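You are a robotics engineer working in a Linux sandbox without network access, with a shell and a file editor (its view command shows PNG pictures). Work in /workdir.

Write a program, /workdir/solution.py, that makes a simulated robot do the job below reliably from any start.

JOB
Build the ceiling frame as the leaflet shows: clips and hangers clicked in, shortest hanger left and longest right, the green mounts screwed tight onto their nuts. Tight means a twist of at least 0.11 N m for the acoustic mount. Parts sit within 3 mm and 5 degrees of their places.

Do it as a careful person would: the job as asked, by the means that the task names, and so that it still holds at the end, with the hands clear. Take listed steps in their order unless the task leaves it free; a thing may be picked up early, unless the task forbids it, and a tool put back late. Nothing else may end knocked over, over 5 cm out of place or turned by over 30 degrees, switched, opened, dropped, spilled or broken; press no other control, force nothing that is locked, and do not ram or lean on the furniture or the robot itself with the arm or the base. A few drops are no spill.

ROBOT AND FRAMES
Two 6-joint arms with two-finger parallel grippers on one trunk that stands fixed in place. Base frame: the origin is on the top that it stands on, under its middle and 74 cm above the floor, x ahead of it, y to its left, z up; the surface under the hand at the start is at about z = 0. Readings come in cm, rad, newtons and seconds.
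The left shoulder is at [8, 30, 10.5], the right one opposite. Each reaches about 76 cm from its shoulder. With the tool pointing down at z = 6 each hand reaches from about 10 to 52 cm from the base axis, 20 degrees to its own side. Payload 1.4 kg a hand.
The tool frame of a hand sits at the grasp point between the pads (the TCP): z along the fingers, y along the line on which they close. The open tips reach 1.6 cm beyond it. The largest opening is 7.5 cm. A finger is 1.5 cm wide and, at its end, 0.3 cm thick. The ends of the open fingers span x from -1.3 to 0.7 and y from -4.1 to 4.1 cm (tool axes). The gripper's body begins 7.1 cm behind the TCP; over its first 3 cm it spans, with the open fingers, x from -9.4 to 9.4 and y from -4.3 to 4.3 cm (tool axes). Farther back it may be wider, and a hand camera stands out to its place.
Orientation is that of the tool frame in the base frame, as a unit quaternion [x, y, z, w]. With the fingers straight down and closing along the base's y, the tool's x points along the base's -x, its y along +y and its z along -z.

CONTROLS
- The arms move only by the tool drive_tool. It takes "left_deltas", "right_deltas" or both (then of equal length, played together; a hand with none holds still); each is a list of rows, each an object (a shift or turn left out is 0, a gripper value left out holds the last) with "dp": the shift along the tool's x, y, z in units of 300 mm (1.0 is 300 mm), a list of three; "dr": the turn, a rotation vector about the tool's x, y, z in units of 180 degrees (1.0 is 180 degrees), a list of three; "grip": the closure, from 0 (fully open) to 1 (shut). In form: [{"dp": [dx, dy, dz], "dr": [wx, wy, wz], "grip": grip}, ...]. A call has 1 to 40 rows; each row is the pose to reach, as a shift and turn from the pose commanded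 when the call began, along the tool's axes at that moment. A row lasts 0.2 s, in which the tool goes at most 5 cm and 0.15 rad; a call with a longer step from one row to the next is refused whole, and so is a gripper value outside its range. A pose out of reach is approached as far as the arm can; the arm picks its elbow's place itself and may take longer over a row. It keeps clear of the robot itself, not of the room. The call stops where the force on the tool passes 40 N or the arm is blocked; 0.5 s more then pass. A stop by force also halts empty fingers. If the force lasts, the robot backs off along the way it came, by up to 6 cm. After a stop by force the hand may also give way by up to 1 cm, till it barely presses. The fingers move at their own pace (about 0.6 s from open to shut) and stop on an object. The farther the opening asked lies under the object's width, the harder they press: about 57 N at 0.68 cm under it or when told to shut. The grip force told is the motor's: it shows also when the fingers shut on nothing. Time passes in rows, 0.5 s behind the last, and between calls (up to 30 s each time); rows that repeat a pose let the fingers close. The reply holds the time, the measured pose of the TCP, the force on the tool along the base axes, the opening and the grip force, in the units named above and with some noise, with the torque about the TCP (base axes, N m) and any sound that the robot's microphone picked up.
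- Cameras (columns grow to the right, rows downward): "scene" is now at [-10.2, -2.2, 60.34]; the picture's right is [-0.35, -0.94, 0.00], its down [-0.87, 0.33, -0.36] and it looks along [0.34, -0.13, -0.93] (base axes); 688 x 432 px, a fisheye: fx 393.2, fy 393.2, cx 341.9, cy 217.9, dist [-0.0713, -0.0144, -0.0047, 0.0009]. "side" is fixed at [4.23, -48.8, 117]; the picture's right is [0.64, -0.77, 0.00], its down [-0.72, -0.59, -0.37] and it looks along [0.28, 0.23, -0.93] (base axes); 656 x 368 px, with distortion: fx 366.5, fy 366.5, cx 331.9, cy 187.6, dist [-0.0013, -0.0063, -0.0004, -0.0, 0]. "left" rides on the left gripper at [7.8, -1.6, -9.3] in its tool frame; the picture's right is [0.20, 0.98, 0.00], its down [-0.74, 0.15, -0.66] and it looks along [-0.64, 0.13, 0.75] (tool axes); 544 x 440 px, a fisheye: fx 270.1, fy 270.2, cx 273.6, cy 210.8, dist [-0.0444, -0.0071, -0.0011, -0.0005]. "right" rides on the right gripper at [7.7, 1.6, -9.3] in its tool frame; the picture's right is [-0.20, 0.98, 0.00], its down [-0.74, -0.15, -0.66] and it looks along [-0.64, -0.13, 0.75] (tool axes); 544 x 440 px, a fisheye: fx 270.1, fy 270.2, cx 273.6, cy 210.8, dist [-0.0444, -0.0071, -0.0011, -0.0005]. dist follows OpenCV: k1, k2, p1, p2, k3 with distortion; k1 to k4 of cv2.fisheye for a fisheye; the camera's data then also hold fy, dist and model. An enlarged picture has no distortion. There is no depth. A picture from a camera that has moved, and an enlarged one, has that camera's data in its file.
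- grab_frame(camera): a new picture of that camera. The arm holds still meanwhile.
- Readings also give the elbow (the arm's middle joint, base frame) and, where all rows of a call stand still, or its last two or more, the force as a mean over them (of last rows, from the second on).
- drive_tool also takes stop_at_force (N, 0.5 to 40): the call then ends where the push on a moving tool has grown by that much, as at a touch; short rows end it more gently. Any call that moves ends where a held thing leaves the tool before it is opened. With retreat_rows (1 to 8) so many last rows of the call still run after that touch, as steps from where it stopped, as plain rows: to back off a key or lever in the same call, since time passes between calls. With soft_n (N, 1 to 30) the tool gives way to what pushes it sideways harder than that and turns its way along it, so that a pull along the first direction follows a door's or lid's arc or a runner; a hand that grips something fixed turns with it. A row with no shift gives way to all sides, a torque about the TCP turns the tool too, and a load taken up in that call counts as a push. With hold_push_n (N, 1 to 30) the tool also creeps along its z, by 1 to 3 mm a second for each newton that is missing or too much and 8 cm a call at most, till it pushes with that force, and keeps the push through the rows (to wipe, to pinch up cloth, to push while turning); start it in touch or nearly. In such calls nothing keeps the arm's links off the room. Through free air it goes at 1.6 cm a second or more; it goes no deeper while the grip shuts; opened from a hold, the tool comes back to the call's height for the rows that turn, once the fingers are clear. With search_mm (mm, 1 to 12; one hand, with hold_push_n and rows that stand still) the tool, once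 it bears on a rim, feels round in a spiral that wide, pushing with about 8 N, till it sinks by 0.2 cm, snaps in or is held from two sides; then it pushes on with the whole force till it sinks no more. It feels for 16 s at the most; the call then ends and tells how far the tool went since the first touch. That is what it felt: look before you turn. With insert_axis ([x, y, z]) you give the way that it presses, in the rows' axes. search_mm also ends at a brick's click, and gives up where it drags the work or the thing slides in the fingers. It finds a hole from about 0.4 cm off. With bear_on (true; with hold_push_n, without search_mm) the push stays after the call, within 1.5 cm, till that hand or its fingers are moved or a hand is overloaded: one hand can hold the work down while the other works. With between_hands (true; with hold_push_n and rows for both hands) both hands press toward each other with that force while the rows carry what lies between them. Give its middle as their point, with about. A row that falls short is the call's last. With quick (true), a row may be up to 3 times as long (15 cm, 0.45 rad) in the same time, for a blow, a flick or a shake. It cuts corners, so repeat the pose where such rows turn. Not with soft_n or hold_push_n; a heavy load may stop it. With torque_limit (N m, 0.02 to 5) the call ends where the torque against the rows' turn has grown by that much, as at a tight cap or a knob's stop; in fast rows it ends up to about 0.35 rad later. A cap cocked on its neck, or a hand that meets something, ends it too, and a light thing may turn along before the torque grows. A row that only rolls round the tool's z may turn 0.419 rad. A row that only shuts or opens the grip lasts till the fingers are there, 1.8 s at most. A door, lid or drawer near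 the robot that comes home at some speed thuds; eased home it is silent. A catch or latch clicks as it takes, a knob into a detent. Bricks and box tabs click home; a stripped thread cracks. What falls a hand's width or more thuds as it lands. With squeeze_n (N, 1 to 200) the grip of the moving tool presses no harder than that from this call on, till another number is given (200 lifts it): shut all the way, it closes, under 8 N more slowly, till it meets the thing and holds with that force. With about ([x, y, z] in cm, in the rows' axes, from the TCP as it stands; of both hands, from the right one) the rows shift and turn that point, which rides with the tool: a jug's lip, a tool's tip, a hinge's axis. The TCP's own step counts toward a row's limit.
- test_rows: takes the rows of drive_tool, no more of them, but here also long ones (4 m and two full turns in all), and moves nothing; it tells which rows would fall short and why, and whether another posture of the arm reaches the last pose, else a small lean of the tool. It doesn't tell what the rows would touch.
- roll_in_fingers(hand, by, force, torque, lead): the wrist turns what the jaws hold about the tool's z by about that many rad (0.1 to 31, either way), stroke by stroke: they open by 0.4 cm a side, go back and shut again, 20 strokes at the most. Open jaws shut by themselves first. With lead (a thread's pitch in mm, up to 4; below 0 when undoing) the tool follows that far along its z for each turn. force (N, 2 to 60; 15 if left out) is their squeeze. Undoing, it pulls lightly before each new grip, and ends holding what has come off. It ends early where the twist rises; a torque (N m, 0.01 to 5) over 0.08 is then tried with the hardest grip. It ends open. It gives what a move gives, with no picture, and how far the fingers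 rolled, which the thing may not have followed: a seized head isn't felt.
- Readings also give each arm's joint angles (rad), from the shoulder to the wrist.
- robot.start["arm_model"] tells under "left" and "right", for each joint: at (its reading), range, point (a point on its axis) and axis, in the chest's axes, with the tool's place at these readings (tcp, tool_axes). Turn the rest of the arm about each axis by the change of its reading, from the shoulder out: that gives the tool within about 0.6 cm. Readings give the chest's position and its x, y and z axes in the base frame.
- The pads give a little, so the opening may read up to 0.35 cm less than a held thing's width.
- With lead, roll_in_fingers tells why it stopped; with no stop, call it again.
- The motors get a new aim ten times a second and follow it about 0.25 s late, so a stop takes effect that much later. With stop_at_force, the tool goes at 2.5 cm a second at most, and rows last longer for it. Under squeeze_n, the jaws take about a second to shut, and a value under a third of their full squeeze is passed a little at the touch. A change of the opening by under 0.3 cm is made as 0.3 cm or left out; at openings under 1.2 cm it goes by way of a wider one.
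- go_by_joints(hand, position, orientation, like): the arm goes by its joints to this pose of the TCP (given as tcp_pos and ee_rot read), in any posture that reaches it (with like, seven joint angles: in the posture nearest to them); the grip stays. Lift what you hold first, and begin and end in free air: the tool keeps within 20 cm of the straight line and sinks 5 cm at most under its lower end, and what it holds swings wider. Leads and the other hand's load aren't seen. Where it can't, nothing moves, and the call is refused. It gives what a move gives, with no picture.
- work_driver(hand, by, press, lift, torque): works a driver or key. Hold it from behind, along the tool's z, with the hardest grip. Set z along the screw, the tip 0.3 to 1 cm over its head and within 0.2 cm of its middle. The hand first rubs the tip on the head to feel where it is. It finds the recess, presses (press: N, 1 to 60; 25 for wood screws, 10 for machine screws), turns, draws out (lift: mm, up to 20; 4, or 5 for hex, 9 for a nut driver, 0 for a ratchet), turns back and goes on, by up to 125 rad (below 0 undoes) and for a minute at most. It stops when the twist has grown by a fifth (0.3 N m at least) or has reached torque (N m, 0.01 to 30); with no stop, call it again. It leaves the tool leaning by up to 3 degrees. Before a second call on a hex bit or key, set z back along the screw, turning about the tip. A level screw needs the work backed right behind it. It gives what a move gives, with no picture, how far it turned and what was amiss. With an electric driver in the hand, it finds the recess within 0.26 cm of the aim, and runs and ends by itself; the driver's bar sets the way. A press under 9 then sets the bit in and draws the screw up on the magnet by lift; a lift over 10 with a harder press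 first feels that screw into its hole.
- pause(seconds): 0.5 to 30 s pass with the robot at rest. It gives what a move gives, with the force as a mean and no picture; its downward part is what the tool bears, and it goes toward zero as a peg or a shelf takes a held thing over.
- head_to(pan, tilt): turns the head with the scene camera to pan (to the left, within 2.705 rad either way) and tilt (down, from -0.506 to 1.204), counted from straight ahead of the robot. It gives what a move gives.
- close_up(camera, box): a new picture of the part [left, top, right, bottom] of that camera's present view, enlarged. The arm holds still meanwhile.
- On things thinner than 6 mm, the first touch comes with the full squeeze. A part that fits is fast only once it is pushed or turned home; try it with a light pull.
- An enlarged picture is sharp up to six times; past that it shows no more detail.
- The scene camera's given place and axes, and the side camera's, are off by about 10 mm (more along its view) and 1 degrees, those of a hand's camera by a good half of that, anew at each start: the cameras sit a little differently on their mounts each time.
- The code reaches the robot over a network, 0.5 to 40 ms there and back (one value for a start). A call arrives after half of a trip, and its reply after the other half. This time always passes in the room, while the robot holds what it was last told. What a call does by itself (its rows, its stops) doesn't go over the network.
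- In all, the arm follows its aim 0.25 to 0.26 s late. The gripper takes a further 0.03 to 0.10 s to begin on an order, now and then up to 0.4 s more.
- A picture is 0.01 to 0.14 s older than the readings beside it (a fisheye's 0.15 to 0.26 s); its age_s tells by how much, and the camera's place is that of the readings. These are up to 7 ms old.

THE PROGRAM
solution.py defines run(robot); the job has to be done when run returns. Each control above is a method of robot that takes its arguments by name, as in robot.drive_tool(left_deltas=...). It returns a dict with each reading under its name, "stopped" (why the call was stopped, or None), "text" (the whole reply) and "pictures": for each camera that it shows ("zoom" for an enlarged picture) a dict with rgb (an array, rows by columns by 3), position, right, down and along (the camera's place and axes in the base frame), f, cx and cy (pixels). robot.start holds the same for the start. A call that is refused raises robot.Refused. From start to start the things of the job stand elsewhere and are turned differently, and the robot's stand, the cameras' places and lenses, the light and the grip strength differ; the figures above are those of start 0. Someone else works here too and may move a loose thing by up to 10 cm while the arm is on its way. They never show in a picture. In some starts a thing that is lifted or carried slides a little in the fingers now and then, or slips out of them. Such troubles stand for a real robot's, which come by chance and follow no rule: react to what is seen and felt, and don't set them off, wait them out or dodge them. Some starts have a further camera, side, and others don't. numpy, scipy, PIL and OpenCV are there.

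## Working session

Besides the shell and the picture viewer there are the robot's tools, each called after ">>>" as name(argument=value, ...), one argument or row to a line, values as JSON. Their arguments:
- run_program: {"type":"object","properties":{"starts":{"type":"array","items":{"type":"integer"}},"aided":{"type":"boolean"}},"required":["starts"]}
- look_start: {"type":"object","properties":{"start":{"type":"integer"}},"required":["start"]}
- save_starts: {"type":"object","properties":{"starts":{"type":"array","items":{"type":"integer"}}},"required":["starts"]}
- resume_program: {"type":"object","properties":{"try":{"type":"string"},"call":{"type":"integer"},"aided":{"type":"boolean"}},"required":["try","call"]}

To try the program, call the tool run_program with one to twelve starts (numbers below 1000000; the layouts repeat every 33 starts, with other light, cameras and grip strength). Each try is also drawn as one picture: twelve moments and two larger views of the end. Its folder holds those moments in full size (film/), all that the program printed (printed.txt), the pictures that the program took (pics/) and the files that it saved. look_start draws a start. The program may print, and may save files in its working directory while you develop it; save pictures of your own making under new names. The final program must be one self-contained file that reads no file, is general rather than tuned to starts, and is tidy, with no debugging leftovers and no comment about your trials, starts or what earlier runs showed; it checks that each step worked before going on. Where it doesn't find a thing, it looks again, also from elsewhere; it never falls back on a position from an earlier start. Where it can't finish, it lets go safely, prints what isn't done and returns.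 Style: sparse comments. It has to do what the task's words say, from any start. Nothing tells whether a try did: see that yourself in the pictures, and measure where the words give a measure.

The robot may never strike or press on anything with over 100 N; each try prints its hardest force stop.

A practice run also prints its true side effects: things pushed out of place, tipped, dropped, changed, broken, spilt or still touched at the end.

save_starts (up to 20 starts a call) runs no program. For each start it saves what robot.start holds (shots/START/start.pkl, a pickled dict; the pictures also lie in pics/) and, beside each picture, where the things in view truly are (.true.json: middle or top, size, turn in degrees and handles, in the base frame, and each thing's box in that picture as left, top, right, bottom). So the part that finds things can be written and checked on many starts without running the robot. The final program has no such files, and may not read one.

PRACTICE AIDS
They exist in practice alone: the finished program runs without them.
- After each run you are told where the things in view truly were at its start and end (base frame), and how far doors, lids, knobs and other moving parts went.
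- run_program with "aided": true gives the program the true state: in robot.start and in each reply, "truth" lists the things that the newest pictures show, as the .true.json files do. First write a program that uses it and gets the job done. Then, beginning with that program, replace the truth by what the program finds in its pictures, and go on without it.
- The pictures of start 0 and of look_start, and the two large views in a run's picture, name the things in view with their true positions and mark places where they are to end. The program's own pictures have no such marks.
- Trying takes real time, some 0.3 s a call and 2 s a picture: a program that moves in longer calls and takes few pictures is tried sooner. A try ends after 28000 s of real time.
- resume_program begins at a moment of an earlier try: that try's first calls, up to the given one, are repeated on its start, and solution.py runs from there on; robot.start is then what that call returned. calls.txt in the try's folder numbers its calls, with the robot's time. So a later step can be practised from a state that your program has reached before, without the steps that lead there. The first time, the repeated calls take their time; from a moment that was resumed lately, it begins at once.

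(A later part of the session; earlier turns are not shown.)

```bash
cd /workdir && cat src/50_table.py src/60_planning.py
```

```text
# ---------------------------------------------------------------- what is where

FIXED = spread(0.02, 0.05)


class Part:
    """A part; its rest is one of its kind's, or None where it does not lie flat on the table."""

    def __init__(self, kind, rest, pose):
        self.kind, self.rest, self.pose = kind, rest, pose
        self.in_hand = self.grasp = self.width = self.place = None
        self.vague = True
        self.lost = self.fast = False
        self.turned = 0
        self.tried = []

    def held(self):
        return self.in_hand is not None

    def balls_in_hand(self):
        return np.c_[apply(self.in_hand, self.kind.balls[:, :3]), self.kind.balls[:, 3]]

    def fallen(self):
        return not any(self.rest is rest for rest in self.kind.rests)

    def doubt(self, far, degrees):
        if self.rest is None:
            return spread(far, degrees)
        along = 2.5 if self.vague and self.kind in CHANNELS else far
        return moved(spread((along, far, 0.06), (0.6, 0.8, degrees)), inv(self.rest))

    def lay(self, pose):
        self.pose = pose
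        if self.rest is not None:
            T = pose @ self.kind.alike @ inv(self.rest)
            T = T[np.argmax(T[:, 2, 2] - 0.02 * (np.arange(len(T)) > 0))]
            self.pose = flat(*T[:2, 3], heading(T)) @ self.rest

    def settle(self, pose):
        """Takes on any pose, and with it the rest that it is in, if it is in one."""
        self.rest, self.pose = None, pose
        middle = self.middle()
        for rest in self.kind.all_rests:
            upward = ((pose @ self.kind.alike)[:, 2, :3] @ rest[2, :3]).max()
            height = apply(rest, [self.kind.shape.middle])[0, 2]
            if upward > np.cos(min(0.18, 0.6 / self.kind.shape.radius)) and middle[2] < height + 0.7:
                self.rest = rest
        self.lay(pose)

    def middle(self):
        return apply(self.pose, [self.kind.shape.middle])[0]

    def corners(self, pose=None):
        grid = np.linspace(self.kind.shape.low, self.kind.shape.high, 5)
        return apply(self.pose if pose is None else pose, list(itertools.product(*grid.T)))


class Obstacles:
    def __init__(self, boxes):
        """boxes: (pose, low corner, high corner, growth) each."""
        self.back = inv(np.array([T @ shift(*(np.add(low, high) / 2)) for T, low, high, _ in boxes]))
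        self.half = np.array([np.subtract(high, low) / 2 + grow for _, low, high, grow in boxes])

    def distance(self, points):
        """From each point to the nearest box, up to 12 cm."""
        least = np.full(points.shape[:-1], 12.0)
        cloud = points.reshape(-1, 3)
        centre, size = (cloud.min(0) + cloud.max(0)) / 2, np.linalg.norm(np.ptp(cloud, axis=0)) / 2
        for back, half in zip(self.back, self.half):
            if np.linalg.norm(np.maximum(np.abs(apply(back, [centre])) - half, 0)) < size + 12:
                beyond = np.maximum(np.abs(apply(back, points)) - half, 0)
                least = np.minimum(least, np.sqrt((beyond ** 2).sum(-1)))
        return least


class Table:
    def __init__(self):
        self.jig = self.leaflet = None
        self.loose, self.fitted = [], []
        self.frame = JIG

    def fit_in(self, part, place):
        self.loose.remove(part)
        self.fitted.append(part)
        part.place, part.pose, part.fast = place, self.jig @ place, part.kind is not MOUNT
        self.reshape()

    def take_out(self, part):
        self.fitted.remove(part)
        self.loose.append(part)
        part.tried.append(part.place)
        part.place, part.rest, part.turned = None, None, 0
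        self.reshape()

    def reshape(self):
        self.frame = Shape(JIG.solids + [S for part in self.fitted for S in part.kind.shape.placed(part.place)])

    def undone(self):
        """The kinds and places, in the leaflet's order, of the parts that are not fast yet."""
        return [(kind, place) for step in STEPS for kind, place in step
                if not any(part.place is place and part.fast for part in self.fitted)]

    def places_for(self, part):
        """The free places of a part. A mount takes the thread of one rod only and tries them longest first."""
        places = [place for kind, place in self.undone() if kind is part.kind]
        if part.kind is MOUNT:
            return [min(places, key=lambda place: (sum(place is other for other in part.tried), -place[2, 3]))]
        return places

    def bodies(self, but=None):
        """What may hide a loose part."""
        return [(self.frame, self.jig), (LEAFLET, self.leaflet)] + [
            (part.kind.shape, part.pose) for part in self.loose if part is not but and not part.held()]

    def obstacles(self, but=(), arm=None):
        boxes = [(self.jig, S.min((0, 1)), S.max((0, 1)), 0) for S in JIG.solids if np.ptp(S[..., 2]) > 1]
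        boxes += [(self.leaflet, LEAFLET.low, LEAFLET.high, 0.5), (self.leaflet, (0, -17, 0), (16, 17, 30), 0), *STAND]
        for part in self.loose + self.fitted:
            if part not in but and not part.held():
                grow = 0 if part in self.fitted else 0.5 if part.vague else 0.2
                boxes += [(part.pose, low, high, grow) for low, high in part.kind.boxes]
        if arm:
            boxes += [(shift(*p), (0, 0, 0), (0, 0, 0), r) for p, r in zip(*arm.balls(arm.q(), 7.5)) if r > 1]
        return Obstacles(boxes)

    def has_room_for(self, part):
        """Whether a part that seems to be there is neither a picture on the leaflet nor one that is known."""
        x, y, _ = apply(inv(self.leaflet), [part.middle()])[0]
        twins = [other for other in self.loose + self.fitted if other.kind is part.kind and other is not part]
        return (x < -0.8 or abs(y) > 21.5) and all(np.linalg.norm(twin.middle() - part.middle()) > 1.5 for twin in twins)

    def on_top(self, points, margin=0.0):
        """Whether points lie over the table, and off the jig and the leaflet."""
        x, y, _ = np.moveaxis(apply(inv(self.jig), points), -1, 0)
        return ((np.asarray(points)[..., 0] > margin - 5) & (x < 36 - margin) & (np.abs(y) < 62.5 - margin)
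                & ((np.abs(y) > np.where(x > 17.5, 21, 17)) | (x < -13.5) | (np.abs(x - 15.5) < 2)))


class Hunt:
    """How likely a missing part is to lie at each point of a grid over the table and the jig."""

    def __init__(self, table, part):
        self.part = part
        cells = np.array(list(itertools.product(np.arange(-39, 36, 3.0), np.arange(-60, 61, 3.0), [1])))
        self.on_jig = (np.abs(cells[:, :2]) < (15.5, 18.5)).all(1)
        self.cells = apply(table.jig, cells) + np.outer(self.on_jig, (0, 0, 3))
        free = table.on_top(self.cells) & (table.obstacles().distance(self.cells) > 1)
        self.chance = np.where(self.on_jig, 0.3 * (part is not None), free)
        if part:
            self.chance /= 1 + (np.linalg.norm((self.cells - part.middle())[:, :2], axis=1) / 12) ** 3
        apart = np.linalg.norm(self.cells[:, None] - self.cells, axis=2)
        self.nearness = np.exp(-(apart / 9) ** 2) * (self.on_jig[:, None] == self.on_jig)

    def next_aim(self):
        best = (self.nearness @ self.chance).argmax()
        self.chance *= 1 - 0.5 * self.nearness[best]
        return self.cells[best], self.on_jig[best]

    def rule_out(self, look, bodies, reach, factor):
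        seen = np.all([look.sees(self.cells + corner, bodies) for corner in rectangle(-2, 2, -2, 2, 0)], 0)
        seen &= np.linalg.norm(self.cells - look.camera[:3, 3], axis=1) < reach
        self.chance[seen & ~self.on_jig] *= factor


def recognise(look, part, bodies, far, leniency=0.0):
    """Fits the part and those like it, and makes it the one whose telltale edges show best."""
    guesses = [(part.kind, part.rest, part.pose)]
    for kind in part.kind.family:
        if kind is not part.kind:
            rest, pose = None, part.pose
            if part.rest is not None:
                rest = kind.all_rests[[r is part.rest for r in part.kind.all_rests].index(True)]
                pose = part.pose @ inv(part.rest) @ rest
                pose[:2, 3] = part.pose[:2, 3]
            guesses += [(kind, rest, pose @ shift(x)) for x in ((3.5, -3.5) if kind in CHANNELS else (0,))]
    fits = [look.find(kind.shape, pose, part.doubt(far, 7 * far), bodies, 2) for kind, _, pose in guesses]
    least = part.kind.least - leniency
    good = [min(fit.score, fit.plain) > least for fit in fits]
    best = np.argmax([fit.proof + 3 * (fit is fits[0]) for fit in fits] + 999 * np.array(good))
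    fit = fits[best]
    if good[best] and fit.count > 80 and fit.proof > 2:
        part.kind, part.rest, _ = guesses[best]
        part.lay(fit.world)
        return fit


def score_of(entry):
    return entry[0]


def best_first(found):
    return [part for score, part in sorted(found, key=score_of, reverse=True) if score > 0.28]


def spot_parts(look, table, kinds, bodies, every_way, around=None):
    """Likely parts on the table in a picture."""
    size = look.view.rgb.shape[0]
    seen = look.view.on_plane(look.camera, np.array(list(itertools.product((0, size), (0, size)))), 0)
    if around is not None:
        seen = around[:2] + np.array([[-28], [28]])
    low = np.maximum(seen.min(0), (-8, table.jig[1, 3] - 66))
    high = np.minimum(seen.max(0), table.jig[:2, 3] + (40, 66))
    if (high - low).min() < 20:
        return []
    look.view.blank(look.cover(bodies))
    scan = Scan(look.view, look.camera, (low[0], high[0], low[1], high[1]))
    found = []
    for kind in kinds:
        for rest in kind.all_rests if every_way or kind in HANGERS else kind.rests:
            shape = Shape(kind.shape.placed(rest))
            upright = rest[2, 2] ** 2 > 0.9
            yaws = np.arange(0, 2 * np.pi / (len(kind.alike) if upright else 1), 0.4 / shape.radius)
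            spots = [spot for _, spot in scan.best(shape, yaws, 30) if table.on_top(spot[:3, 3])]
            for spot in spots[:8 if kind is CLIP else 5]:
                part = Part(kind, rest, spot @ rest)
                if look.sees(apply(part.pose, kind.shape.starts), bodies).mean() > 0.6:
                    fit = look.find(kind.shape, part.pose, part.doubt(0.3, 30 / shape.radius), bodies, kind in CHANNELS)
                    part.lay(fit.world)
                    found.append((min(fit.score, fit.plain + 0.05), part))
    return best_first(found)


def changed_spots(before, after, table, part, cover):
    """Points, the likeliest first, at which the table has changed between two pictures by the head."""
    view = after.view
    change = view.novelty(before.view) * view.beside(after.cover(cover))
    size = part.kind.shape.radius * view.f / 140
    change = cv2.GaussianBlur(change.astype('f4'), (0, 0), size)
    v, u = np.nonzero((change >= cv2.dilate(change, np.ones((2 * int(size) + 9,) * 2))) & (change > 0.002))
    low, high = (np.c_[view.on_plane(after.camera, np.c_[u, v], z), np.full(len(u), z)] for z in (1.5, 4))
    on_jig = (np.abs(apply(inv(table.jig), high)[:, :2]) < (14.5, 18)).all(1)
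    spots = np.where(on_jig[:, None], high, low)
    chance = change[v, u] / (1 + (np.linalg.norm((spots - part.middle())[:, :2], axis=1) / 30) ** 2)
    log('CHANGES', [(spots[i].round(0).tolist(), round(float(change[v[i], u[i]]), 3)) for i in np.argsort(-chance)[:5]])
    return [spots[i] for i in np.argsort(-chance) if on_jig[i] or table.on_top(low[i])]


def grid(*ranges):
    return np.array(list(itertools.product(*(np.arange(low, high + 0.01, 0.4) for low, high in ranges))))


def sunk(shape, pose, bodies):
    """How deep a shape would reach into the table or into bodies."""
    points = apply(pose, np.linspace(shape.starts, shape.ends, 4, endpoint=False).reshape(-1, 3))
    return -min(points[:, 2].min(), *(other.distance(apply(inv(place), points)).min() for other, place in bodies))


def support(looks, shape, pose, bodies):
    """Fits a shape in several pictures; returns the share of its edges that they bear out, and its pose."""
    for _ in range(2):
        doubt, fits = spread(0.3, 15 / shape.radius), []
        for look in looks:
            fits.append(look.find(shape, pose, doubt, bodies, 0))
            pose, doubt = fits[-1].world, look.doubt_after(fits[-1], doubt)
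    shown, whole = (np.concatenate([fit.score * look.view.hits(shape, fit.pose, look.cover(cover))
                                    for look, fit in zip(looks, fits)]) for cover in (bodies, ()))
    return shown.sum() / (max(len(shown), 0.8 * len(whole)) + 40) - max(sunk(shape, pose, bodies) - 0.4, 0), pose


def find_fallen(looks, kind, around, bodies, random):
    """How well several pictures, the closest first, bear out a part that lies any way up near a point; its pose."""
    for look in looks:
        look.view.blank(look.riders)
        for shape, pose in bodies:
            look.view.disregard(shape, inv(look.camera) @ pose)
    shape, seeds, climbed = kind.detailed, [], []
    slider = Slider(looks, shape, around)
    wide, close = grid((-4, 4), (-4, 4), (0.8 - around[2], 3.2)), grid(*[(-0.8, 0.8)] * 3)
    for rest in kind.all_rests * int(250 * shape.radius / len(kind.all_rests)):
        pose = turn('z', random.uniform(0, 2 * np.pi)) @ rest @ kind.jolt(random, random.uniform(0, 3.5))
        seeds.append(slider.best(shift(*around - apply(pose, [shape.middle])[0]) @ pose, wide, False))
    for _, pose in sorted(seeds, key=score_of, reverse=True)[:40]:
        best = slider.best(pose, close, True)
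        for far in np.geomspace(0.6, 0.15, 20):
            best = max(best, slider.best(best[1] @ kind.jolt(random, far), close, True), key=score_of)
        climbed.append((best[0] * (1 - max(sunk(shape, best[1], bodies) - 0.6, 0)), best[1]))
    return max((support(looks, shape, pose, bodies) for _, pose in sorted(climbed, key=score_of, reverse=True)[:12]),
               key=score_of)


def overlap(a, b):
    def within(a, b):
        points = apply(inv(b.pose) @ a.pose, a.kind.balls[:, :3])[:, None]
        return (np.maximum(b.kind.boxes[:, 0] - points, points - b.kind.boxes[:, 1]).max(-1) < 0.3).any()

    return within(a, b) or within(b, a)
# ---------------------------------------------------------------- planning

BACK = shift(z=-4)


def off_body(arm, q, held=None):
    """How far the hand, with what it holds, keeps from the stand and from its own upper arm."""
    frames, balls = chain(arm.base, q), GUARD * (1, arm.side, 1, 1)
    if held:
        balls = np.vstack([balls, held.balls_in_hand()])
    middles = apply(frames[-1], balls[:, :3])
    offset, upper = middles - frames[1][..., None, :3, 3], frames[1][..., None, :3, 2]
    along = np.clip((offset * upper).sum(-1, keepdims=True), 0, 26.4)
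    distance = np.minimum(np.linalg.norm(offset - along * upper, axis=-1) - 4.4, Obstacles(STAND).distance(middles))
    return (distance - balls[:, 3]).min(-1)


def clearance(arm, q, obstacles, opening, held=None):
    """The least distance between the arm, with what it holds, and anything else."""
    middles, radii = arm.balls(q, opening, held)
    distance = np.minimum(middles[..., 2], obstacles.distance(middles))
    return np.minimum(off_body(arm, q, held), (distance - radii).min(-1))


def route(arm, goal, obstacles, opening, random):
    """Joint angles to pass through on a clear way to goal."""
    start = arm.q()
    ends = np.array([start, goal])
    room = clearance(arm, ends, obstacles, opening, arm.held)
    ends_at = arm.frames(ends)[-1][:, :3, 3]

    def clear(path, margin):
        q = between(path, 0.03)
        away = np.linalg.norm(arm.frames(q)[-1][:, None, :3, 3] - ends_at, axis=-1)
        wanted = np.minimum((room + away * margin / 10 - 0.2).min(1), margin)
        return all((clearance(arm, q[k::4], obstacles, opening, arm.held) >= wanted[k::4]).all()
                   for k in range(min(4, len(q))))

    for margin, wildness in itertools.product((2.0, 1.2), (0.0, 0.04, 0.08, 0.15, 0.3, 0.5, 0.8)):
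        paths = []
        for _ in range(60 if wildness else 1):
            vias = start + np.outer((random.uniform(0, 0.35), random.uniform(0.65, 1)), goal - start)
            vias += wildness * (random.normal(size=6) * 0.5 + random.normal(size=(2, 6)) * 0.5
                                + [0, -1.0, 0, -0.6, 0, 0]) * [0.5, 1, 1, 1, 0.5, 1]
            paths.append([start, *np.clip(vias, LOW + 0.03, HIGH - 0.03), goal])
        for path in sorted(paths, key=lambda path: np.abs(np.diff(path, axis=0)).sum()):
            if clear(path, margin):
                return path
    return None


def effort(arm, tools):
    """How awkward each tool pose is for the arm; infinite where it is out of reach or too near the table."""
    cost = np.full(tools.shape[:-2], np.inf)
    where = np.array(tools[..., 2, 2] < -0.3)
    v = arm.calibration.values
    q = joints(arm.base @ twist(v[:6]), tools[where]) - v[6:12]
    spare = np.minimum(room_in_joints(q), q[:, 2] - 0.17) - (0.015 if arm.held else 0.035)
    where[where.copy()] = spare > 0
    tools, q, spare = tools[where], q[spare > 0], spare[spare > 0]
    balls = hand_balls(5, arm.side)[[0, 1, 2, 3, -11, -10, -1, -9, -7, -6, -4]]
    low = (apply(tools, balls[:, :3])[..., 2] - balls[:, 3]).min(-1) < 0.1
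    room, near = np.full(len(q), 9.0), ~low & (tools[:, 0, 3] < 30)
    if near.any():
        room[near] = off_body(arm, q[near] - v[12:18] * gravity_torques(q[near]))
    stretched = np.interp(q[:, 2], (0.2, 0.55, 0.8), (3, 0.5, 0))
    cost[where] = (1.5 * (1 + tools[:, 2, 2]) + 0.02 / (spare + 0.02) + stretched
                   + 0.4 * np.maximum(3.5 - room, 0) ** 2 + np.where(low | (room < 0), np.inf, 0))
    return cost


def opening_for(arm, tools, width, obstacles):
    """The widest of a few openings with which the hand has room in these poses, or None."""
    for opening in np.minimum(width + np.array([2.2, 1.6, 1.1]), 7.5):
        if clearance(arm, arm.solve(np.array(tools)), obstacles, opening).min() > 0.1:
            return opening


class Hop:
    """One carry of a part: by which arm, in which grasp, to which pose, and that in a rest or at a place."""

    def __init__(self, cost, part, arm, grasp, pose, rest, place=None):
        self.cost, self.part, self.arm, self.grasp = cost, part, arm, grasp
        self.pose, self.rest, self.place = pose, rest, place


def free_spots(table, part, obstacles, random, room, rests=None):
    """Poses and rests on the table in which the part has room, many of them near where it is."""
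    kind, spots = part.kind, []
    for rest in rests or (kind.all_rests if part.fallen() else kind.rests):
        poses = turn('z', random.integers(24, size=4000) * 15 * DEG)
        poses[:, :2, 3] = random.uniform((8, -70), (56, 70), (4000, 2))
        poses[::4, :2, 3] = random.normal(part.middle()[:2], 9, (1000, 2))
        poses = poses @ rest @ random.choice(kind.alike, 4000)
        feet = apply(poses, kind.balls[:, :3]) * [1, 1, 0]
        free = table.on_top(feet, 8).all(1) & (obstacles.distance(feet).min(1) > room)
        spots += [(pose, rest, None) for pose in poses[free][:(150 if kind is MOUNT else 300 if part.fallen() else 700)]]
    return spots


def plan(table, arms, part, random, regrasps, price):
    """The first hop of the best way to bring a part to a place of its kind, by way of the table if need be."""
    kind, obstacles, places = part.kind, table.obstacles(but=[part]), table.places_for(part)
    stops = [(part.pose, part.rest, None)]
    stops += free_spots(table, part, obstacles, random, 4 - price / 3) if regrasps else []
    spots = len(stops)
    stops += [(table.jig @ place @ alike, None, place) for place in places for alike in kind.alike[:2]]
    grasps = [grasp for grasp in (kind.all_grasps if part.fallen() else kind.grasps) if grasp.price <= price]
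    grasps += [part.grasp] * part.held()
    holds = np.array([grasp.pose for grasp in grasps])
    holds[-1] = inv(part.in_hand) if part.held() else holds[-1]
    tools = np.array([stop[0] for stop in stops])[:, None] @ holds
    above = tools @ BACK
    above[1:spots] = shift(z=2) @ tools[1:spots] @ shift(z=-1)
    above[spots:] = shift(z=kind.entry + 1.5) @ tools[spots:]
    cost = np.array([effort(arm, tools) + effort(arm, above) for arm in arms]) + [grasp.price for grasp in grasps]
    cost[:, spots:] *= [2 if grasp.final else np.inf for grasp in grasps]
    cost[:, np.outer([stop[1] is not part.rest for stop in stops], [grasp.rough for grasp in grasps])] = np.inf
    for a, arm in enumerate(arms):
        cost[a] += arm.reluctance(tools)
    checked = set()
    if part.held():
        first = [arm.held is part for arm in arms].index(True), 0, len(grasps) - 1
        cost[:, 0], cost[first] = np.inf, 0
        checked.add(first)

    def passes(a, p, g):
        if (a, p, g) not in checked:
            checked.add((a, p, g))
            way = tools[p, g], tools[p, g] @ shift(z=-1), above[p, g]
            if not opening_for(arms[a], way, grasps[g].width - 0.3 * (p >= spots), obstacles):
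                cost[a, p, g] = np.inf
        return np.isfinite(cost[a, p, g])

    for _ in range(600):
        ahead = [np.r_[np.full(spots, np.inf), np.zeros(len(stops) - spots)]]
        for _ in range(1 + regrasps):
            holding = (cost + ahead[-1][:, None])[:, 1:].min(1)
            ahead.append(np.minimum(ahead[0], 2.5 + (cost + holding[:, None]).min((0, 2))))
        total, p, hops = ahead[-1][0], 0, []
        if not np.isfinite(total):
            return None
        for remaining in ahead[-2::-1]:
            if p < spots:
                then = cost + remaining[:, None]
                then[:, 0] = np.inf
                a, g = np.unravel_index((cost[:, p] + then.min(1)).argmin(), holding.shape)
                hops.append((a, g, p, then[a, :, g].argmin()))
                p = hops[-1][3]
        if all([passes(a, p, g) and passes(a, to, g) for a, g, p, to in hops]):
            a, g, _, to = hops[0]
            return Hop(total, part, arms[a], grasps[g], *stops[to])
    return None


def next_hop(table, arms, parts, random):
    """The best hop for any of the parts; simple ways are tried first."""
    hops = []
    for regrasps, price, fair in ((0, 0.8, 6.5), (2, 0.8, 12), (4, 4, 0)):
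        hops += [hop for part in parts if (hop := plan(table, arms, part, random, regrasps, price))]
        if any(hop.cost < fair for hop in hops):
            break
    return min(hops, key=lambda hop: hop.cost, default=None)


def snatch(table, arms, part, random, count=30000):
    """A first hop for a part that is hemmed in: the roomiest of many rough grasps from all sides."""
    kind, obstacles = part.kind, table.obstacles(but=[part])
    which = random.integers(len(kind.spans), size=count)
    cants, depths = random.uniform(-0.45, 0.45, count), random.uniform(0.2, 0.9, count)
    holds = (random.choice(kind.alike, count) @ np.array([span for span, _ in kind.spans])[which]
             @ turn('x', np.pi * random.integers(2, size=count)) @ turn('y', random.uniform(0, 2 * np.pi, count))
             @ turn('x', cants) @ twist(np.outer(depths - 1.6, (0, 0, 1, 0, 0, 0))))
    tools = part.pose @ holds
    hops = []
    for arm, (i, (_, width)) in itertools.product(arms, enumerate(kind.spans)):
        some = np.flatnonzero(which == i)
        cost = effort(arm, tools[some]) + effort(arm, tools[some] @ BACK) + arm.reluctance(tools[some])
        some, cost = some[np.isfinite(cost)], cost[np.isfinite(cost)]
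        if len(some):
            balls = hand_balls(width + 1.1, arm.side)
            own = (kind.shape.distance(apply(holds[some], balls[:, :3])) - balls[:, 3]).min(1)
            way = np.array([tools[some] @ shift(z=-back) for back in (0, 1, 2.5, 4)] + [shift(z=1.5) @ tools[some]])
            room = clearance(arm, arm.solve(way), obstacles, width + 1.1).min(0)
            cost += 4 * np.abs(cants[some]) - 2 * depths[some] + 1 / np.clip(room + 0.2, 1e-3, 1.5)
            hops += [Hop(c, part, arm, Grasp(holds[j], width, False, 2), part.pose, part.rest)
                     for c, j in zip(cost, some) if c < 99 and own[some == j] > 0]
    return min(hops, key=lambda hop: hop.cost, default=None)


def spot_aside(table, arm, random):
    """The handiest free pose and rest for the held part, or else those that it came from."""
    part, obstacles = arm.held, table.obstacles()
    as_found = [part.kind.rest(part.pose)] if part.grasp.rough else None
    spots = [(pose, part.rest if as_found else rest)
             for pose, rest, _ in free_spots(table, part, obstacles, random, 3, as_found)]
    tools = np.reshape([pose for pose, _ in spots], (-1, 4, 4)) @ inv(part.in_hand)
    above = shift(z=2) @ tools @ shift(z=-1)
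    cost = effort(arm, tools) + effort(arm, above)
    for i in np.argsort(cost)[:40]:
        if np.isfinite(cost[i]) and opening_for(arm, [tools[i], above[i]], part.width, obstacles):
            return spots[i]
    return part.pose, part.rest


def turning_range(arm, seat, obstacles):
    """The longest row of tool poses, clockwise, in which the arm can hold the mount that sits at seat."""
    best = []
    for lean in range(0, 49, 6):
        grasps = pinches((0, 0, 2.75), 3.8, range(180, -360, -6), [lean], 0.8)
        tools = shift(*seat[:3, 3]) @ np.array([grasp.pose for grasp in grasps])
        q = arm.solve(np.array([tools, shift(z=1.5) @ tools]))
        free = ((room_in_joints(q) > 0.04) & (q[..., 2] > 0.25)).all(0) & (clearance(arm, q[0], obstacles, 5) > 0.6)
        ends = np.flatnonzero(np.diff(np.r_[0, free, 0])).reshape(-1, 2)
        for first, last in ends:
            if last - first > 1.1 * len(best):
                best = tools[first:last]
    return best
```

```bash
cd /workdir && cat src/70_job.py
```

```text
# ---------------------------------------------------------------- finding things and getting about

class Worker:
    def __init__(self, robot):
        self.link = Link(robot)
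        self.head = Head(self.link)
        self.arms = [Arm(self.link, name) for name in ('left', 'right')]
        self.table = Table()
        self.random = np.random.default_rng(0)
        self.watched = self.aim_of_head = self.before = None

    def other(self, arm):
        return self.arms[self.arms[0] is arm]

    def withdraw(self, arm):
        """Backs the hand off: upward or, with empty fingers, along them if that is clearer."""
        ways = [(4, 0), (3, 0.5), (2, 0.5)] + ([] if arm.held else [(3, 1.5), (2, 3), (0.3, 4)])
        tools = np.array([[shift(z=up * t) @ arm.tool() @ shift(z=-back * t) for t in (0.2, 0.5, 1)]
                          for up, back in ways])
        q = arm.solve(tools)
        room = clearance(arm, q, self.table.obstacles(), arm.read('grip_width'), arm.held).sum(1)
        spare = np.minimum(room_in_joints(q), (q[..., 2] - 0.35) / 4).min(1)
        arm.go(tools[(room + 50 * np.minimum(spare, 0)).argmax(), -1], step=1.0)

    def travel(self, arm, goal, opening=None):
        obstacles = self.table.obstacles(arm=self.other(arm))
        widest = max(arm.read('grip_width'), opening or 0)
        if clearance(arm, arm.q(), obstacles, widest, arm.held) < 0.4:
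            self.withdraw(arm)
        for _ in range(3):
            path = route(arm, goal, obstacles, widest, self.random)
            if path is None:
                self.withdraw(arm)
            elif stopped := arm.follow(path, opening=opening)['stopped']:
                raise Trouble(f'the {arm.name} arm was stopped: {stopped}')
            elif gap(arm.read_tool(), chain(arm.base, goal)[-1])[0] < 2.0:
                return
        raise Trouble(f'the {arm.name} arm does not get through')

    def tucked(self, arm):
        """Folded up over the table, in line with the head's sight where parts may lie beyond."""
        outward = self.table.jig is not None and arm.side * self.table.jig[1, 3] > -12
        return np.array([(1.0 if outward else 0.3) * arm.side, -0.3, 1.8, 1.3, 0, 0])

    def park(self, arm):
        if np.abs(arm.q() - self.tucked(arm)).max() > 0.1:
            self.travel(arm, self.tucked(arm))

    def park_both(self):
        for arm in self.arms:
            self.park(arm)

    def arm_bodies(self):
        return [(arm.silhouette(), np.eye(4)) for arm in self.arms]

    def find_jig(self):
        table = self.table
        for arm in self.arms:
            arm.follow([arm.q(), self.tucked(arm)])
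        for y in (0, 25, -25, 45, -45):
            look = self.head.look_at(36, y, 200)
            scan = Scan(look.view, look.camera, (10, 65, y - 55, y + 55))
            for _, spot in scan.best(JIG, np.arange(-30, 31, 2) * DEG, 2):
                fit = look.find(JIG, spot, spread((1.5, 1.5, 0.02), (0.05, 0.05, 2)), self.arm_bodies(), 3)
                if fit.score > 0.45 and fit.count > 400:
                    table.jig = flat(*fit.world[:2, 3], heading(fit.world))
                    look.learn(fit, table.jig, FIXED)
                    look = self.head.look_at(table.jig[0, 3] + 25, table.jig[1, 3], 200)
                    self.learn_from_jig(look, self.arm_bodies())
                    behind = table.jig @ shift(17.2) @ turn('y', 32 * DEG)
                    table.leaflet = look.find(LEAFLET, behind, spread((0.5, 2, 0.5), 1.5), self.arm_bodies(), 4).world
                    return
        raise Trouble('the jig is not to be seen')

    def learn_from_jig(self, look, bodies=(), searches=1):
        fit = look.find(self.table.frame, self.table.jig, FIXED, bodies, searches)
        good = fit.score > 0.36 and fit.count > 150 and fit.surprise < 8
        if good:
            look.learn(fit, self.table.jig, FIXED)
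        return fit if good else None

    def viewpoints(self, arm, aim, near, far, swing=15, along=(0, 0, -1)):
        """Joint angles from which the hand camera sees aim past the fingers; those that look along first."""
        yaw, out, aside, roll = self.random.uniform((-swing, -50, -30, -115), (swing, 15, 30, 115), (1500, 4)).T * DEG
        bearing = np.arctan2(*(aim - arm.base[:3, 3])[1::-1])
        tools = turn('z', bearing + yaw) @ turn('y', out) @ turn('x', aside) @ turn('z', roll) @ DOWN
        cameras = tools @ arm.mount @ turn('x', 10 * DEG)
        tools[:, :3, 3] = aim - cameras[:, :3, 2] * self.random.uniform(near, far, (1500, 1)) - cameras[:, :3, 3]
        q = arm.solve(tools)
        good = (room_in_joints(q) > 0.12) & (q[:, 2] > 0.4) & (tools[:, 2, 3] > 8) & (cameras[:, 2, 2] < -0.5)
        q = q[good][np.argsort(-cameras[good, :3, 2] @ along)]
        return q[clearance(arm, q, self.table.obstacles(arm=self.other(arm)), 7.5) > 4] if len(q) else q

    def view(self, aim, near, far, along=(0, 0, -1)):
        """Takes a hand to where its camera looks at aim; returns the arm, or None if neither gets there."""
        nearer_first = sorted(self.arms, key=lambda arm: -arm.side * aim[1])
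        for (swing, farther), arm in itertools.product(((15, 0), (150, 6)), nearer_first):
            self.park(self.other(arm))
            q = self.viewpoints(arm, aim, near, far + farther, swing, along)[:20]
            if len(q):
                self.calibrate(arm)
                way = np.abs(q - arm.q()).sum(1)
                self.travel(arm, q[(way + 9 * (way < 0.7)).argmin()], 7.5)
                return arm

    def calibrate(self, arm):
        """Finds the hand camera's place from the fingers, and the arm's errors from views of the jig."""
        if arm.ready:
            return
        near = np.clip(apply(inv(self.table.jig), [arm.base[:3, 3]]), (0, -7, 2), (0, 7, 2))
        q = self.viewpoints(arm, apply(self.table.jig, near)[0], 24, 40)
        apart = np.abs(q - np.median(q, 0)).sum(1)
        apart, views, eyes = apart.max() - apart + 9, 0, []
        for _ in range(10):
            goal = q[apart.argmax()]
            apart = np.minimum(apart, np.abs(q - goal).sum(1))
            self.travel(arm, goal, 6.0)
            if eyes is not None:
                eyes = None if arm.find_fingers(eyes) else eyes
            look = arm.look(apply(self.table.jig, JIG.starts))
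            views += self.learn_from_jig(look, searches=4 if views < 3 else 2) is not None
            if views >= 5 and eyes is None:
                arm.ready = True
                return
        raise Trouble(f'the {arm.name} hand camera does not find its bearings')

    def missing(self):
        """The kinds of which fewer parts are known than the frame needs."""
        needed = [kind for step in STEPS for kind, _ in step]
        known = [part.kind for part in self.table.loose + self.table.fitted]
        return [kind for kind in dict.fromkeys(needed)
                if sum(k in kind.family for k in known) < sum(k in kind.family for k in needed)]

    def search(self, candidates, closer, arms=()):
        """Adds the missing parts among the candidates that a closer picture bears out."""
        table = self.table
        for first in candidates[:24]:
            if first.kind in self.missing() and not any(overlap(first, known) for known in table.loose):
                rivals = [part for part in candidates if part.kind in first.kind.family
                          and np.linalg.norm(part.middle() - first.middle()) < 2.5][:4]
                look = closer(first.middle() + (first.corners() - first.middle()) * 1.3)
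                fits = [(fit.score, part) for part in rivals
                        if (fit := recognise(look, part, [*arms, *table.bodies()], 0.3, 0.04))]
                for part in best_first(fits)[:1]:
                    if not any(overlap(part, known) for known in table.loose):
                        table.loose.append(part)

    def confirm(self):
        """Looks with the hand cameras at the parts that are vaguely known, and forgets what is not there."""
        table = self.table
        while vague := [part for part in table.loose if part.vague]:
            first = max(vague, key=lambda part: part.middle()[1])
            far = 24 if first.kind in CHANNELS else 18
            for _ in range(2):
                arm = self.view(first.middle(), far, far + 10)
                for part in vague if arm else ():
                    if part.vague and (part is first or arm.has_in_view(part)):
                        fit = recognise(arm.look(part.corners(), 50), part, table.bodies(but=part), 0.6)
                        part.vague = not (fit and table.has_room_for(part))
                if not first.vague:
                    break
            else:
                table.loose.remove(first)

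    def watch(self, part):
        """Takes a picture of the way that a part is to go, against which it shows up should it fall."""
        if part is not self.watched:
            self.park_both()
            self.watched, self.aim_of_head = part, (part.middle()[:2] + self.table.jig[:2, 3]) / 2
            self.before = self.head.look_at(*self.aim_of_head, 200)

    def examine(self, part, spot):
        """Looks at a spot from three sides; returns how well it shows the part, any way up, and in which pose."""
        size = part.kind.shape.radius
        corners = spot + (0.7 * size + 3) * np.array(list(itertools.product(SIDES, SIDES, (0.5, -0.5))))
        self.park_both()
        self.head.look_at(*spot[:2])
        looks = [self.head.zoom(corners)]
        looks[0].riders = looks[0].cover(self.arm_bodies())
        for side in SIDES:
            if arm := self.view(spot, 20 + size, 30 + size, (0.1, 0.35 * side, -0.93)):
                looks.append(arm.look(corners, 70))
        for look in looks:
            if fit := self.learn_from_jig(look):
                look.camera, look.cov = self.table.jig @ inv(fit.pose), spread(0.06, 0.1)
        return find_fallen(looks[::-1], part.kind, spot, self.table.bodies(), self.random)

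    def search_spots(self, part, spots, least):
        """Takes a missing part to be at that of the spots which shows it best."""
        best = least, None
        for spot in spots:
            if best[0] < 0.35:
                score, pose = self.examine(part, spot)
                if score > best[0] and self.table.has_room_for(Part(part.kind, None, pose)):
                    best = score, pose
        if best[1] is not None:
            part.settle(best[1])
            part.lost = part.vague = False
            self.table.loose.append(part)

    def search_by_change(self, part):
        spots = []
        if part is self.watched:
            self.park_both()
            after = self.head.look_at(*self.aim_of_head, 200)
            spots = changed_spots(self.before, after, self.table, part, self.arm_bodies())
        self.search_spots(part, [*spots[:1], part.middle(), *spots[1:3]], 0.25)

    def search_by_hand(self, hunt):
        table = self.table
        aim, on_jig = hunt.next_aim()
        if on_jig:
            self.search_spots(hunt.part, [aim], 0.3)
        elif arm := self.view(aim, 24, 36):
            look = arm.look([aim], 150)
            hunt.rule_out(look, table.bodies(), 42, 0.15)
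            self.search(spot_parts(look, table, self.missing(), table.bodies(), hunt.part is not None, aim),
                        lambda points: arm.look(points, 50))
            self.confirm()

    def search_by_head(self, hunt, tiles):
        table = self.table
        self.park_both()
        for tile in tiles:
            if self.missing():
                look, arms = self.head.look_at(*tile), self.arm_bodies()
                if len(self.head.calibration.poses) < 6:
                    self.learn_from_jig(look, arms)
                hunt.rule_out(look, arms + table.bodies(), 100, 0.3)
                self.search(spot_parts(look, table, self.missing(), arms + table.bodies(), hunt.part is not None),
                            self.head.zoom, arms)
        self.confirm()

    def survey(self, lost=None):
        """Looks over the table for all missing parts, or for a lost one from its last place outward."""
        hunt, (x, y) = Hunt(self.table, lost), self.table.jig[:2, 3]
        tiles = [(x - 8, y)] + [(u, y + v) for v in (22, 48, -22, -48) for u in (18, 50)]
        if lost:
            near = lost.middle()[:2]
            tiles = [near] + sorted(tiles, key=lambda tile: np.linalg.norm(tile - near))
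        for number in range(30):
            if not (lost.kind in self.missing() if lost else self.missing()):
                return
            if lost and number % 10 == 0:
                attempt(self.search_by_change, lost)
            elif number == (4 if lost else 0):
                attempt(self.search_by_head, hunt, tiles)
            else:
                attempt(self.search_by_hand, hunt)
```

```bash
cd /workdir && cat src/80_skills.py
```

```text
# ---------------------------------------------------------------- handling

PATIENCE = 36
TIGHT = 0.5  # N m as read; well over what is asked plus the wrist's own friction

# Ways in for a part's lower end: outward, up, tilt in degrees
CLIP_WAY = [(0.35, 3.6, 6), (0.35, 3.5, 12), (0.35, 3.0, 12), (0.35, 2.6, 12), (0.35, 2.35, 12), (0, 2.35, 12),
            (-0.3, 2.35, 12), (-0.6, 2.35, 12), (-0.6, 2.35, 12), (-0.6, 2.25, 8), (-0.6, 2.1, 4),
            (-0.6, 1.9, 0), (-0.5, 1.5, 0), (-0.2, 1.1, 0), (0, 0.7, 0), (0, 0.4, 0)]
CHANNEL_WAY = [(-0.3, 1.7, 2), (-0.5, 1.6, 4), (-0.5, 1.6, 4), (-0.5, 1.2, 4), (-0.5, 0.8, 4), (-0.5, 0.45, 4),
               (-0.5, 0.45, 4), (-0.1, 0.45, 4), (0.3, 0.45, 4), (0.75, 0.45, 4), (0.75, 0.45, 4), (0.75, 0.45, 2.6),
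               (0.75, 0.4, 1.3), (0.75, 0.3, 0), (0.75, 0.3, 0), (0.35, 0.3, 0), (0, 0.3, 0)]


class Builder(Worker):
    def __init__(self, robot):
        super().__init__(robot)
        self.patience, self.lost = PATIENCE, {}

    def sight(self, arm, part):
        """Finds a loose part with the hand camera; returns its pose as the arm has to aim at it."""
        look, bodies = arm.look(part.corners(), 70), self.table.bodies(but=part)
        slides = np.linspace(-10, 10, 9) if part.kind in CHANNELS else ()
        fits = [look.find(part.kind.shape, part.pose @ shift(x), part.doubt(far, 7 * far), bodies, searches)
                for x, far, searches in [(0, 0.4, 1), (0, 1.1, 3)] + [(x, 1.1, 1) for x in slides]]
        fit = max(fits, key=lambda fit: fit.score + 0.03 * (fit is fits[0]) + 0.01 * fit.proof * (len(slides) > 0))
        if fit.score < 0.31 or fit.count < 60 or fit.proof < (-4 if len(slides) else -18):
            raise Lost(part)
        part.lay(fit.world)
        part.vague = False
        return look.seen(fit)

    def look_at_held(self, arm, points=()):
        """Measures how the part sits in the fingers, in a picture that also takes in points."""
        part = arm.held
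        look = arm.look(np.vstack([part.corners(arm.tool() @ part.in_hand), *points]), 70)
        fits, doubt = [], spread((0.25, 0.06, 0.25), (0.4 if part.kind in CHANNELS else 1.5, 3, 1.5))
        for widening in (1, 12):
            fits.append(look.view.locate(part.kind.shape, inv(arm.eye()) @ part.in_hand,
                                         moved(doubt * widening, inv(part.in_hand)), look.riders, 2 + widening // 4))
            if fits[0].score > 0.48:
                break
        fit = fits[-1] if fits[-1].score > fits[0].score + 0.04 else fits[0]
        if fit.score < 0.33:
            part.grasp = Grasp(part.grasp.pose, part.grasp.width, False, 2)
            raise Trouble(f'the {part.kind.name} is not seen in the fingers')
        part.in_hand = arm.eye() @ fit.pose
        look.riders.append((part.kind.shape, fit.pose, 0.1))
        return look

    def pick(self, arm, part, grasp):
        kind, tool = part.kind, part.pose @ grasp.pose
        opening = opening_for(arm, [tool, tool @ shift(z=-1), tool @ BACK], grasp.width, self.table.obstacles([part]))
        opening = opening or grasp.width + 1.1
        self.travel(arm, arm.solve(tool @ BACK), opening)
        for back in (2, 0):
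            seen = self.sight(arm, part)
            if np.greater(gap(tool, part.pose @ grasp.pose), (1.0, 8)).any():
                return
            there = arm.reach(seen @ grasp.pose @ shift(z=-back), step=0.7, within=0.15 + back / 10)
        if not there:
            raise Trouble(f'the fingers do not get to the {kind.name}')
        tool = arm.tool()
        width = arm.grip(0, squeeze_n=200)
        if width < 0.3 or abs(width - grasp.width + 0.1) > (1.5 if grasp.rough else 0.35):
            arm.grip(opening)
            raise Lost(part)
        part.in_hand, part.grasp, part.width, arm.held = inv(tool) @ seen, grasp, width, part
        part.in_hand[1, 3] -= apply(part.in_hand, [grasp.pose[:3, 3]])[0, 1]
        self.withdraw(arm)
        if not grasp.rough:
            self.look_at_held(arm)

    def let_go(self, arm, more):
        part = arm.release()
        arm.grip(min(arm.read('grip_width') + more, 7.5))
        part.vague = True
        self.withdraw(arm)

    def put_down(self, arm, pose, rest):
        part = arm.held
        self.travel(arm, arm.solve(shift(z=2) @ pose @ inv(part.in_hand) @ shift(z=-1)))
        if not part.grasp.rough:
            self.look_at_held(arm)
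        goal = pose @ inv(part.in_hand)
        arm.reach(shift(z=1.2) @ goal, within=0.5)
        arm.go(shift(z=0.6) @ goal, step=0.4)
        met = arm.feel_down(2.2)
        log('DOWN', met, (arm.tool() - goal)[:3, 3])
        part.rest, part.lost = rest, rest is None
        self.let_go(arm, 2.2)
        part.lay(part.pose)

    def find_frame(self, look):
        fit = look.find(self.table.frame, self.table.jig, FIXED, (), 2)
        if fit.score < 0.3 and fit.count > 60:
            raise Trouble('the jig is not seen from the hand')
        look.learn(fit, self.table.jig, FIXED)
        return fit.pose

    def aim(self, arm, place):
        """The tool pose, as the arm has to aim, that has the held part at its place in the jig."""
        part, table = arm.held, self.table
        look = self.look_at_held(arm, [part.corners(table.jig @ place)])
        frame = self.find_frame(look)
        if part.kind is MOUNT:
            hanger = min(table.fitted, key=lambda other: gap(other.place, place)[0] + 99 * (other.kind not in HANGERS))
            fit = look.view.locate(hanger.kind.shape, frame @ hanger.place, spread((0.15, 0.08, 0.04), 0.5), look.riders)
            frame = fit.pose @ inv(hanger.place) if fit.score > 0.4 else frame
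        goal = look.camera @ frame @ place @ inv(part.in_hand)
        if not np.isfinite(effort(arm, goal)):
            raise Trouble(f'the {part.kind.name} cannot be fitted as it is held')
        return goal

    def line_up(self, arm, place):
        """Brings the held part to just over its place; returns the tool pose that has it home."""
        part, entry = arm.held, arm.held.kind.entry
        self.travel(arm, arm.solve(shift(z=entry + 1.5) @ self.table.jig @ place @ inv(part.in_hand)))
        goal = self.aim(arm, place)
        for _ in range(4):
            arm.reach(shift(z=entry + 0.5) @ goal, step=0.7, within=0.07)
            goal = self.aim(arm, place)
            off = (arm.tool() @ part.in_hand - goal @ part.in_hand)[:3, 3]
            log('LINEUP', off, untwist(arm.tool() @ inv(goal))[3:] / DEG)
            if np.hypot(*off[:2]) < 0.15 and gap(arm.tool(), goal)[1] < 1.5:
                break
        return goal

    def hook_in(self, arm, goal, end, way):
        """Tilts the held part, lays its lower end against what it fits to, and rights it there."""
        held = arm.held.in_hand
        ways = [np.array([goal @ held @ shift(s * (end + out), 0, up) @ turn('y', s * tilt * DEG)
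                          @ shift(-s * end) @ inv(held) for out, up, tilt in way]) for s in SIDES]
        arm.trace(max(ways, key=lambda tools: min(room_in_joints(arm.solve(tools)).min(), 0.1)
                      + 0.01 * self.random.random()))

    def press_home(self, arm, snaps):
        """Pushes harder and harder till one more snap is heard."""
        q, force = arm.q(), 0
        while self.link.snaps == snaps and force < 42:
            force += 6
            if arm.push(q, force - 6, force)['stopped']:
                break
        else:
            arm.push(q, force, 0)
        log('PRESS', force, self.link.snaps > snaps)
        if self.link.snaps == snaps:
            raise Trouble(f'the {arm.held.kind.name} does not click in')

    def inspect(self, arm, part, place):
        """Checks that a part lies at its place; where it does not, notes how it lies."""
        table, home = self.table, self.table.jig @ place
        look = arm.look(part.corners(home), 90)
        riders = list(look.riders)
        look.riders.append((part.kind.shape, inv(look.camera) @ home, 0.1))
        frame = self.find_frame(look)
        fit = look.view.locate(part.kind.shape, frame @ place, spread(0.3, 2), riders + [(table.frame, frame, 0)], 3)
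        log('INSPECT', part.kind.name, '%.2f' % fit.score, fit.count, deg(untwist(inv(frame @ place) @ fit.pose)))
        if fit.score < 0.33:
            raise Lost(part)
        part.pose = table.jig @ inv(frame) @ fit.pose
        ends = [(s * part.kind.shape.high[0], 0, 1) for s in SIDES]
        if np.abs(apply(inv(home) @ part.pose, ends) - ends)[:, 1:].max() > 0.55:
            raise Trouble(f'the {part.kind.name} does not lie in its place')

    def seat(self, arm, turned):
        """Lowers the held part into its place and clicks it in if it clicks."""
        kind, snaps = arm.held.kind, self.link.snaps
        goal = self.line_up(arm, turned)
        if kind is CLIP:
            self.hook_in(arm, goal, 2.45, CLIP_WAY)
        elif kind in CHANNELS:
            self.hook_in(arm, goal, kind.shape.high[0], CHANNEL_WAY)
        else:
            arm.go(shift(z=1.1 if kind is MOUNT else 0.6) @ goal, step=0.3)
        arm.feel_down(2.0)
        log('SEATED', (arm.tool() - goal)[:3, 3])
        if kind is MOUNT and (arm.tool() - goal)[2, 3] > 0.7:
            arm.feel_round(goal)
            log('SEARCHED', (arm.tool() - goal)[:3, 3])
        if (arm.tool() - goal)[2, 3] > (0.7 if kind is MOUNT else 0.45) and self.link.snaps == snaps:
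            raise Trouble(f'the {kind.name} does not go in')
        if kind is CLIP or kind in HANGERS:
            self.press_home(arm, snaps)

    def fit(self, arm, pose, place):
        """Puts the held part into a place, which it is to fill in this pose."""
        part, turned = arm.held, inv(self.table.jig) @ pose
        try:
            self.seat(arm, turned)
        except Trouble as trouble:
            if part.kind is MOUNT and isinstance(trouble, Blocked):
                part.tried += [other for _, other in STEPS[-1] if other[2, 3] <= place[2, 3]]
            if arm.held:
                self.withdraw(arm)
            raise
        part.rest = None
        self.let_go(arm, 1.0)
        if part.kind in CHANNELS:
            self.inspect(arm, part, turned)
        self.table.fit_in(part, place)

    def find_on_rod(self, arm, part):
        """The axis of a mount as the arm has to aim at it, and the mount's height over its nut."""
        look = arm.look(part.corners(), 110)
        seat = self.find_frame(look) @ part.place
        fit = look.view.locate(MOUNT.shape, seat @ shift(z=0.2), spread(0.15, (0.3, 0.3, 0.01)), look.riders)
        if fit.score < 0.3:
            raise Trouble('the mount is not seen on its rod')
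        log('MOUNT', arm.name, '%.2f' % fit.score, (inv(seat) @ fit.pose)[:3, 3], 'eye', inv(seat)[:3, 3])
        return shift(*look.seen(fit)[:3, 3]), (inv(seat) @ fit.pose)[2, 3]

    def tighten(self, arm, axis):
        """Turns on in small steps; tells whether the twist got high enough."""
        for _ in range(20):
            arm.trace([axis @ turn('z', -1.5 * DEG) @ inv(axis) @ arm.tool()] * 4)
            if arm.read('wrist_torque')[2] > TIGHT:
                return True
        return False

    def screw_down(self, part):
        """Turns a mount down its rod, stroke by stroke, till it is tight or is found not to be on the thread."""
        table = self.table
        tools, arm = max(((turning_range(arm, part.pose, table.obstacles([part])), arm) for arm in self.arms),
                         key=lambda pair: len(pair[0]))
        if len(tools) < 6:
            raise Trouble('there is no room to turn the mount')
        self.prepare(arm)
        self.travel(arm, arm.solve(shift(z=1.5) @ tools[0] @ shift(z=-1.5)), 5.6)
        axis, height = self.find_on_rod(arm, part)
        shorter = any(place[2, 3] < part.place[2, 3] for _, place in table.undone())
        if height < 0.24 and shorter and not part.turned and not any(place is part.place for place in part.tried):
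            return table.take_out(part)
        tools = shift(*(axis - part.pose)[:3, 3] - (0, 0, 0.15)) @ tools
        arm.reach(tools[0], step=0.7, within=0.2)
        stiff, stiff_strokes = False, 0
        while not part.fast and part.turned < 7 * 360 and stiff_strokes < 8:
            if abs(arm.grip(0, squeeze_n=40 if stiff else 16) - 3.7) > 0.3:
                break
            if stiff:
                part.fast, stiff = self.tighten(arm, axis), False
                stiff_strokes += 1
            else:
                stiff = bool(arm.trace([*tools[1:], tools[-1]], torque_limit=0.15)['stopped'])
            at = gap(tools, arm.tool())[1].argmin()
            part.turned += 6 * at + 1
            arm.grip(4.9)
            if not part.fast:
                arm.trace([*tools[at::-1], tools[0]])
        log('TURNED', part.turned, part.fast)
        arm.grip(5.6, squeeze_n=200)
        self.withdraw(arm)
        if not part.fast:
            if part.turned >= 7 * 360:
                table.take_out(part)
            raise Trouble('the mount does not get tight')

    def prepare(self, arm):
        """Clears the way for an arm and calibrates it; tells whether plans made for it before still hold."""
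        ready = arm.ready
        self.park(self.other(arm))
        self.calibrate(arm)
        return ready

    def recount(self, kind):
        """Looks anew at the parts like one that is lacking, and then for it."""
        self.patience -= PATIENCE // 3
        for part in self.table.loose:
            part.vague |= part.kind in kind.family
        self.confirm()
        self.survey(self.lost.get(kind))

    def advance(self):
        """Does the next thing that the frame needs."""
        table = self.table
        for part in table.loose:
            if part.lost:
                table.loose.remove(part)
                self.lost[part.kind] = part
                return self.survey(part)
        for part in table.fitted:
            if not part.fast:
                return self.screw_down(part)
        kind = table.undone()[0][0]
        holder = next((arm for arm in self.arms if arm.held), None)
        parts = [holder.held] if holder else [part for part in table.loose if part.kind is kind]
        if not parts:
            return self.recount(kind)
        parts = [part for part in parts if part.rest is None] or parts
        hop = next_hop(table, self.arms, parts, self.random)
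        if hop is None and holder:
            return self.put_down(holder, *spot_aside(table, holder, self.random))
        hop = hop or snatch(table, self.arms, parts[0], self.random)
        log('HOP', describe(hop))
        if hop is None:
            parts[0].lost = True
            self.patience -= PATIENCE // 6
            raise Trouble(f'no way is found to take the {kind.name}')
        self.watch(hop.part)
        try:
            if hop.place is not None and holder:
                self.fit(holder, hop.pose, hop.place)
            elif holder:
                self.put_down(holder, hop.pose, hop.rest)
            elif self.prepare(hop.arm):
                self.pick(hop.arm, hop.part, hop.grasp)
        except Trouble:
            hop.arm.failed.append((hop.pose if holder else hop.part.pose) @ hop.grasp.pose)
            raise

    def finish(self):
        """Sets down what is still held and takes the hands clear."""
        for arm in self.arms:
            if arm.held:
                attempt(self.put_down, arm, *spot_aside(self.table, arm, self.random))
            attempt(self.park, arm)

    def build(self):
        self.find_jig()
        attempt(self.survey)
        while (left := len(self.table.undone())) and self.patience > 0:
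            attempt(self.advance)
            self.patience = PATIENCE if len(self.table.undone()) < left else self.patience - 1
        self.finish()


def attempt(action, *arguments):
    try:
        action(*arguments)
    except Trouble as trouble:
        print('Setback:', trouble)


def run(robot):
    builder = Builder(robot)
    attempt(builder.build)
    undone = [kind.name for kind, _ in builder.table.undone()]
    print('Not done: ' + ', '.join(undone) if undone else 'The ceiling frame is built.')
```

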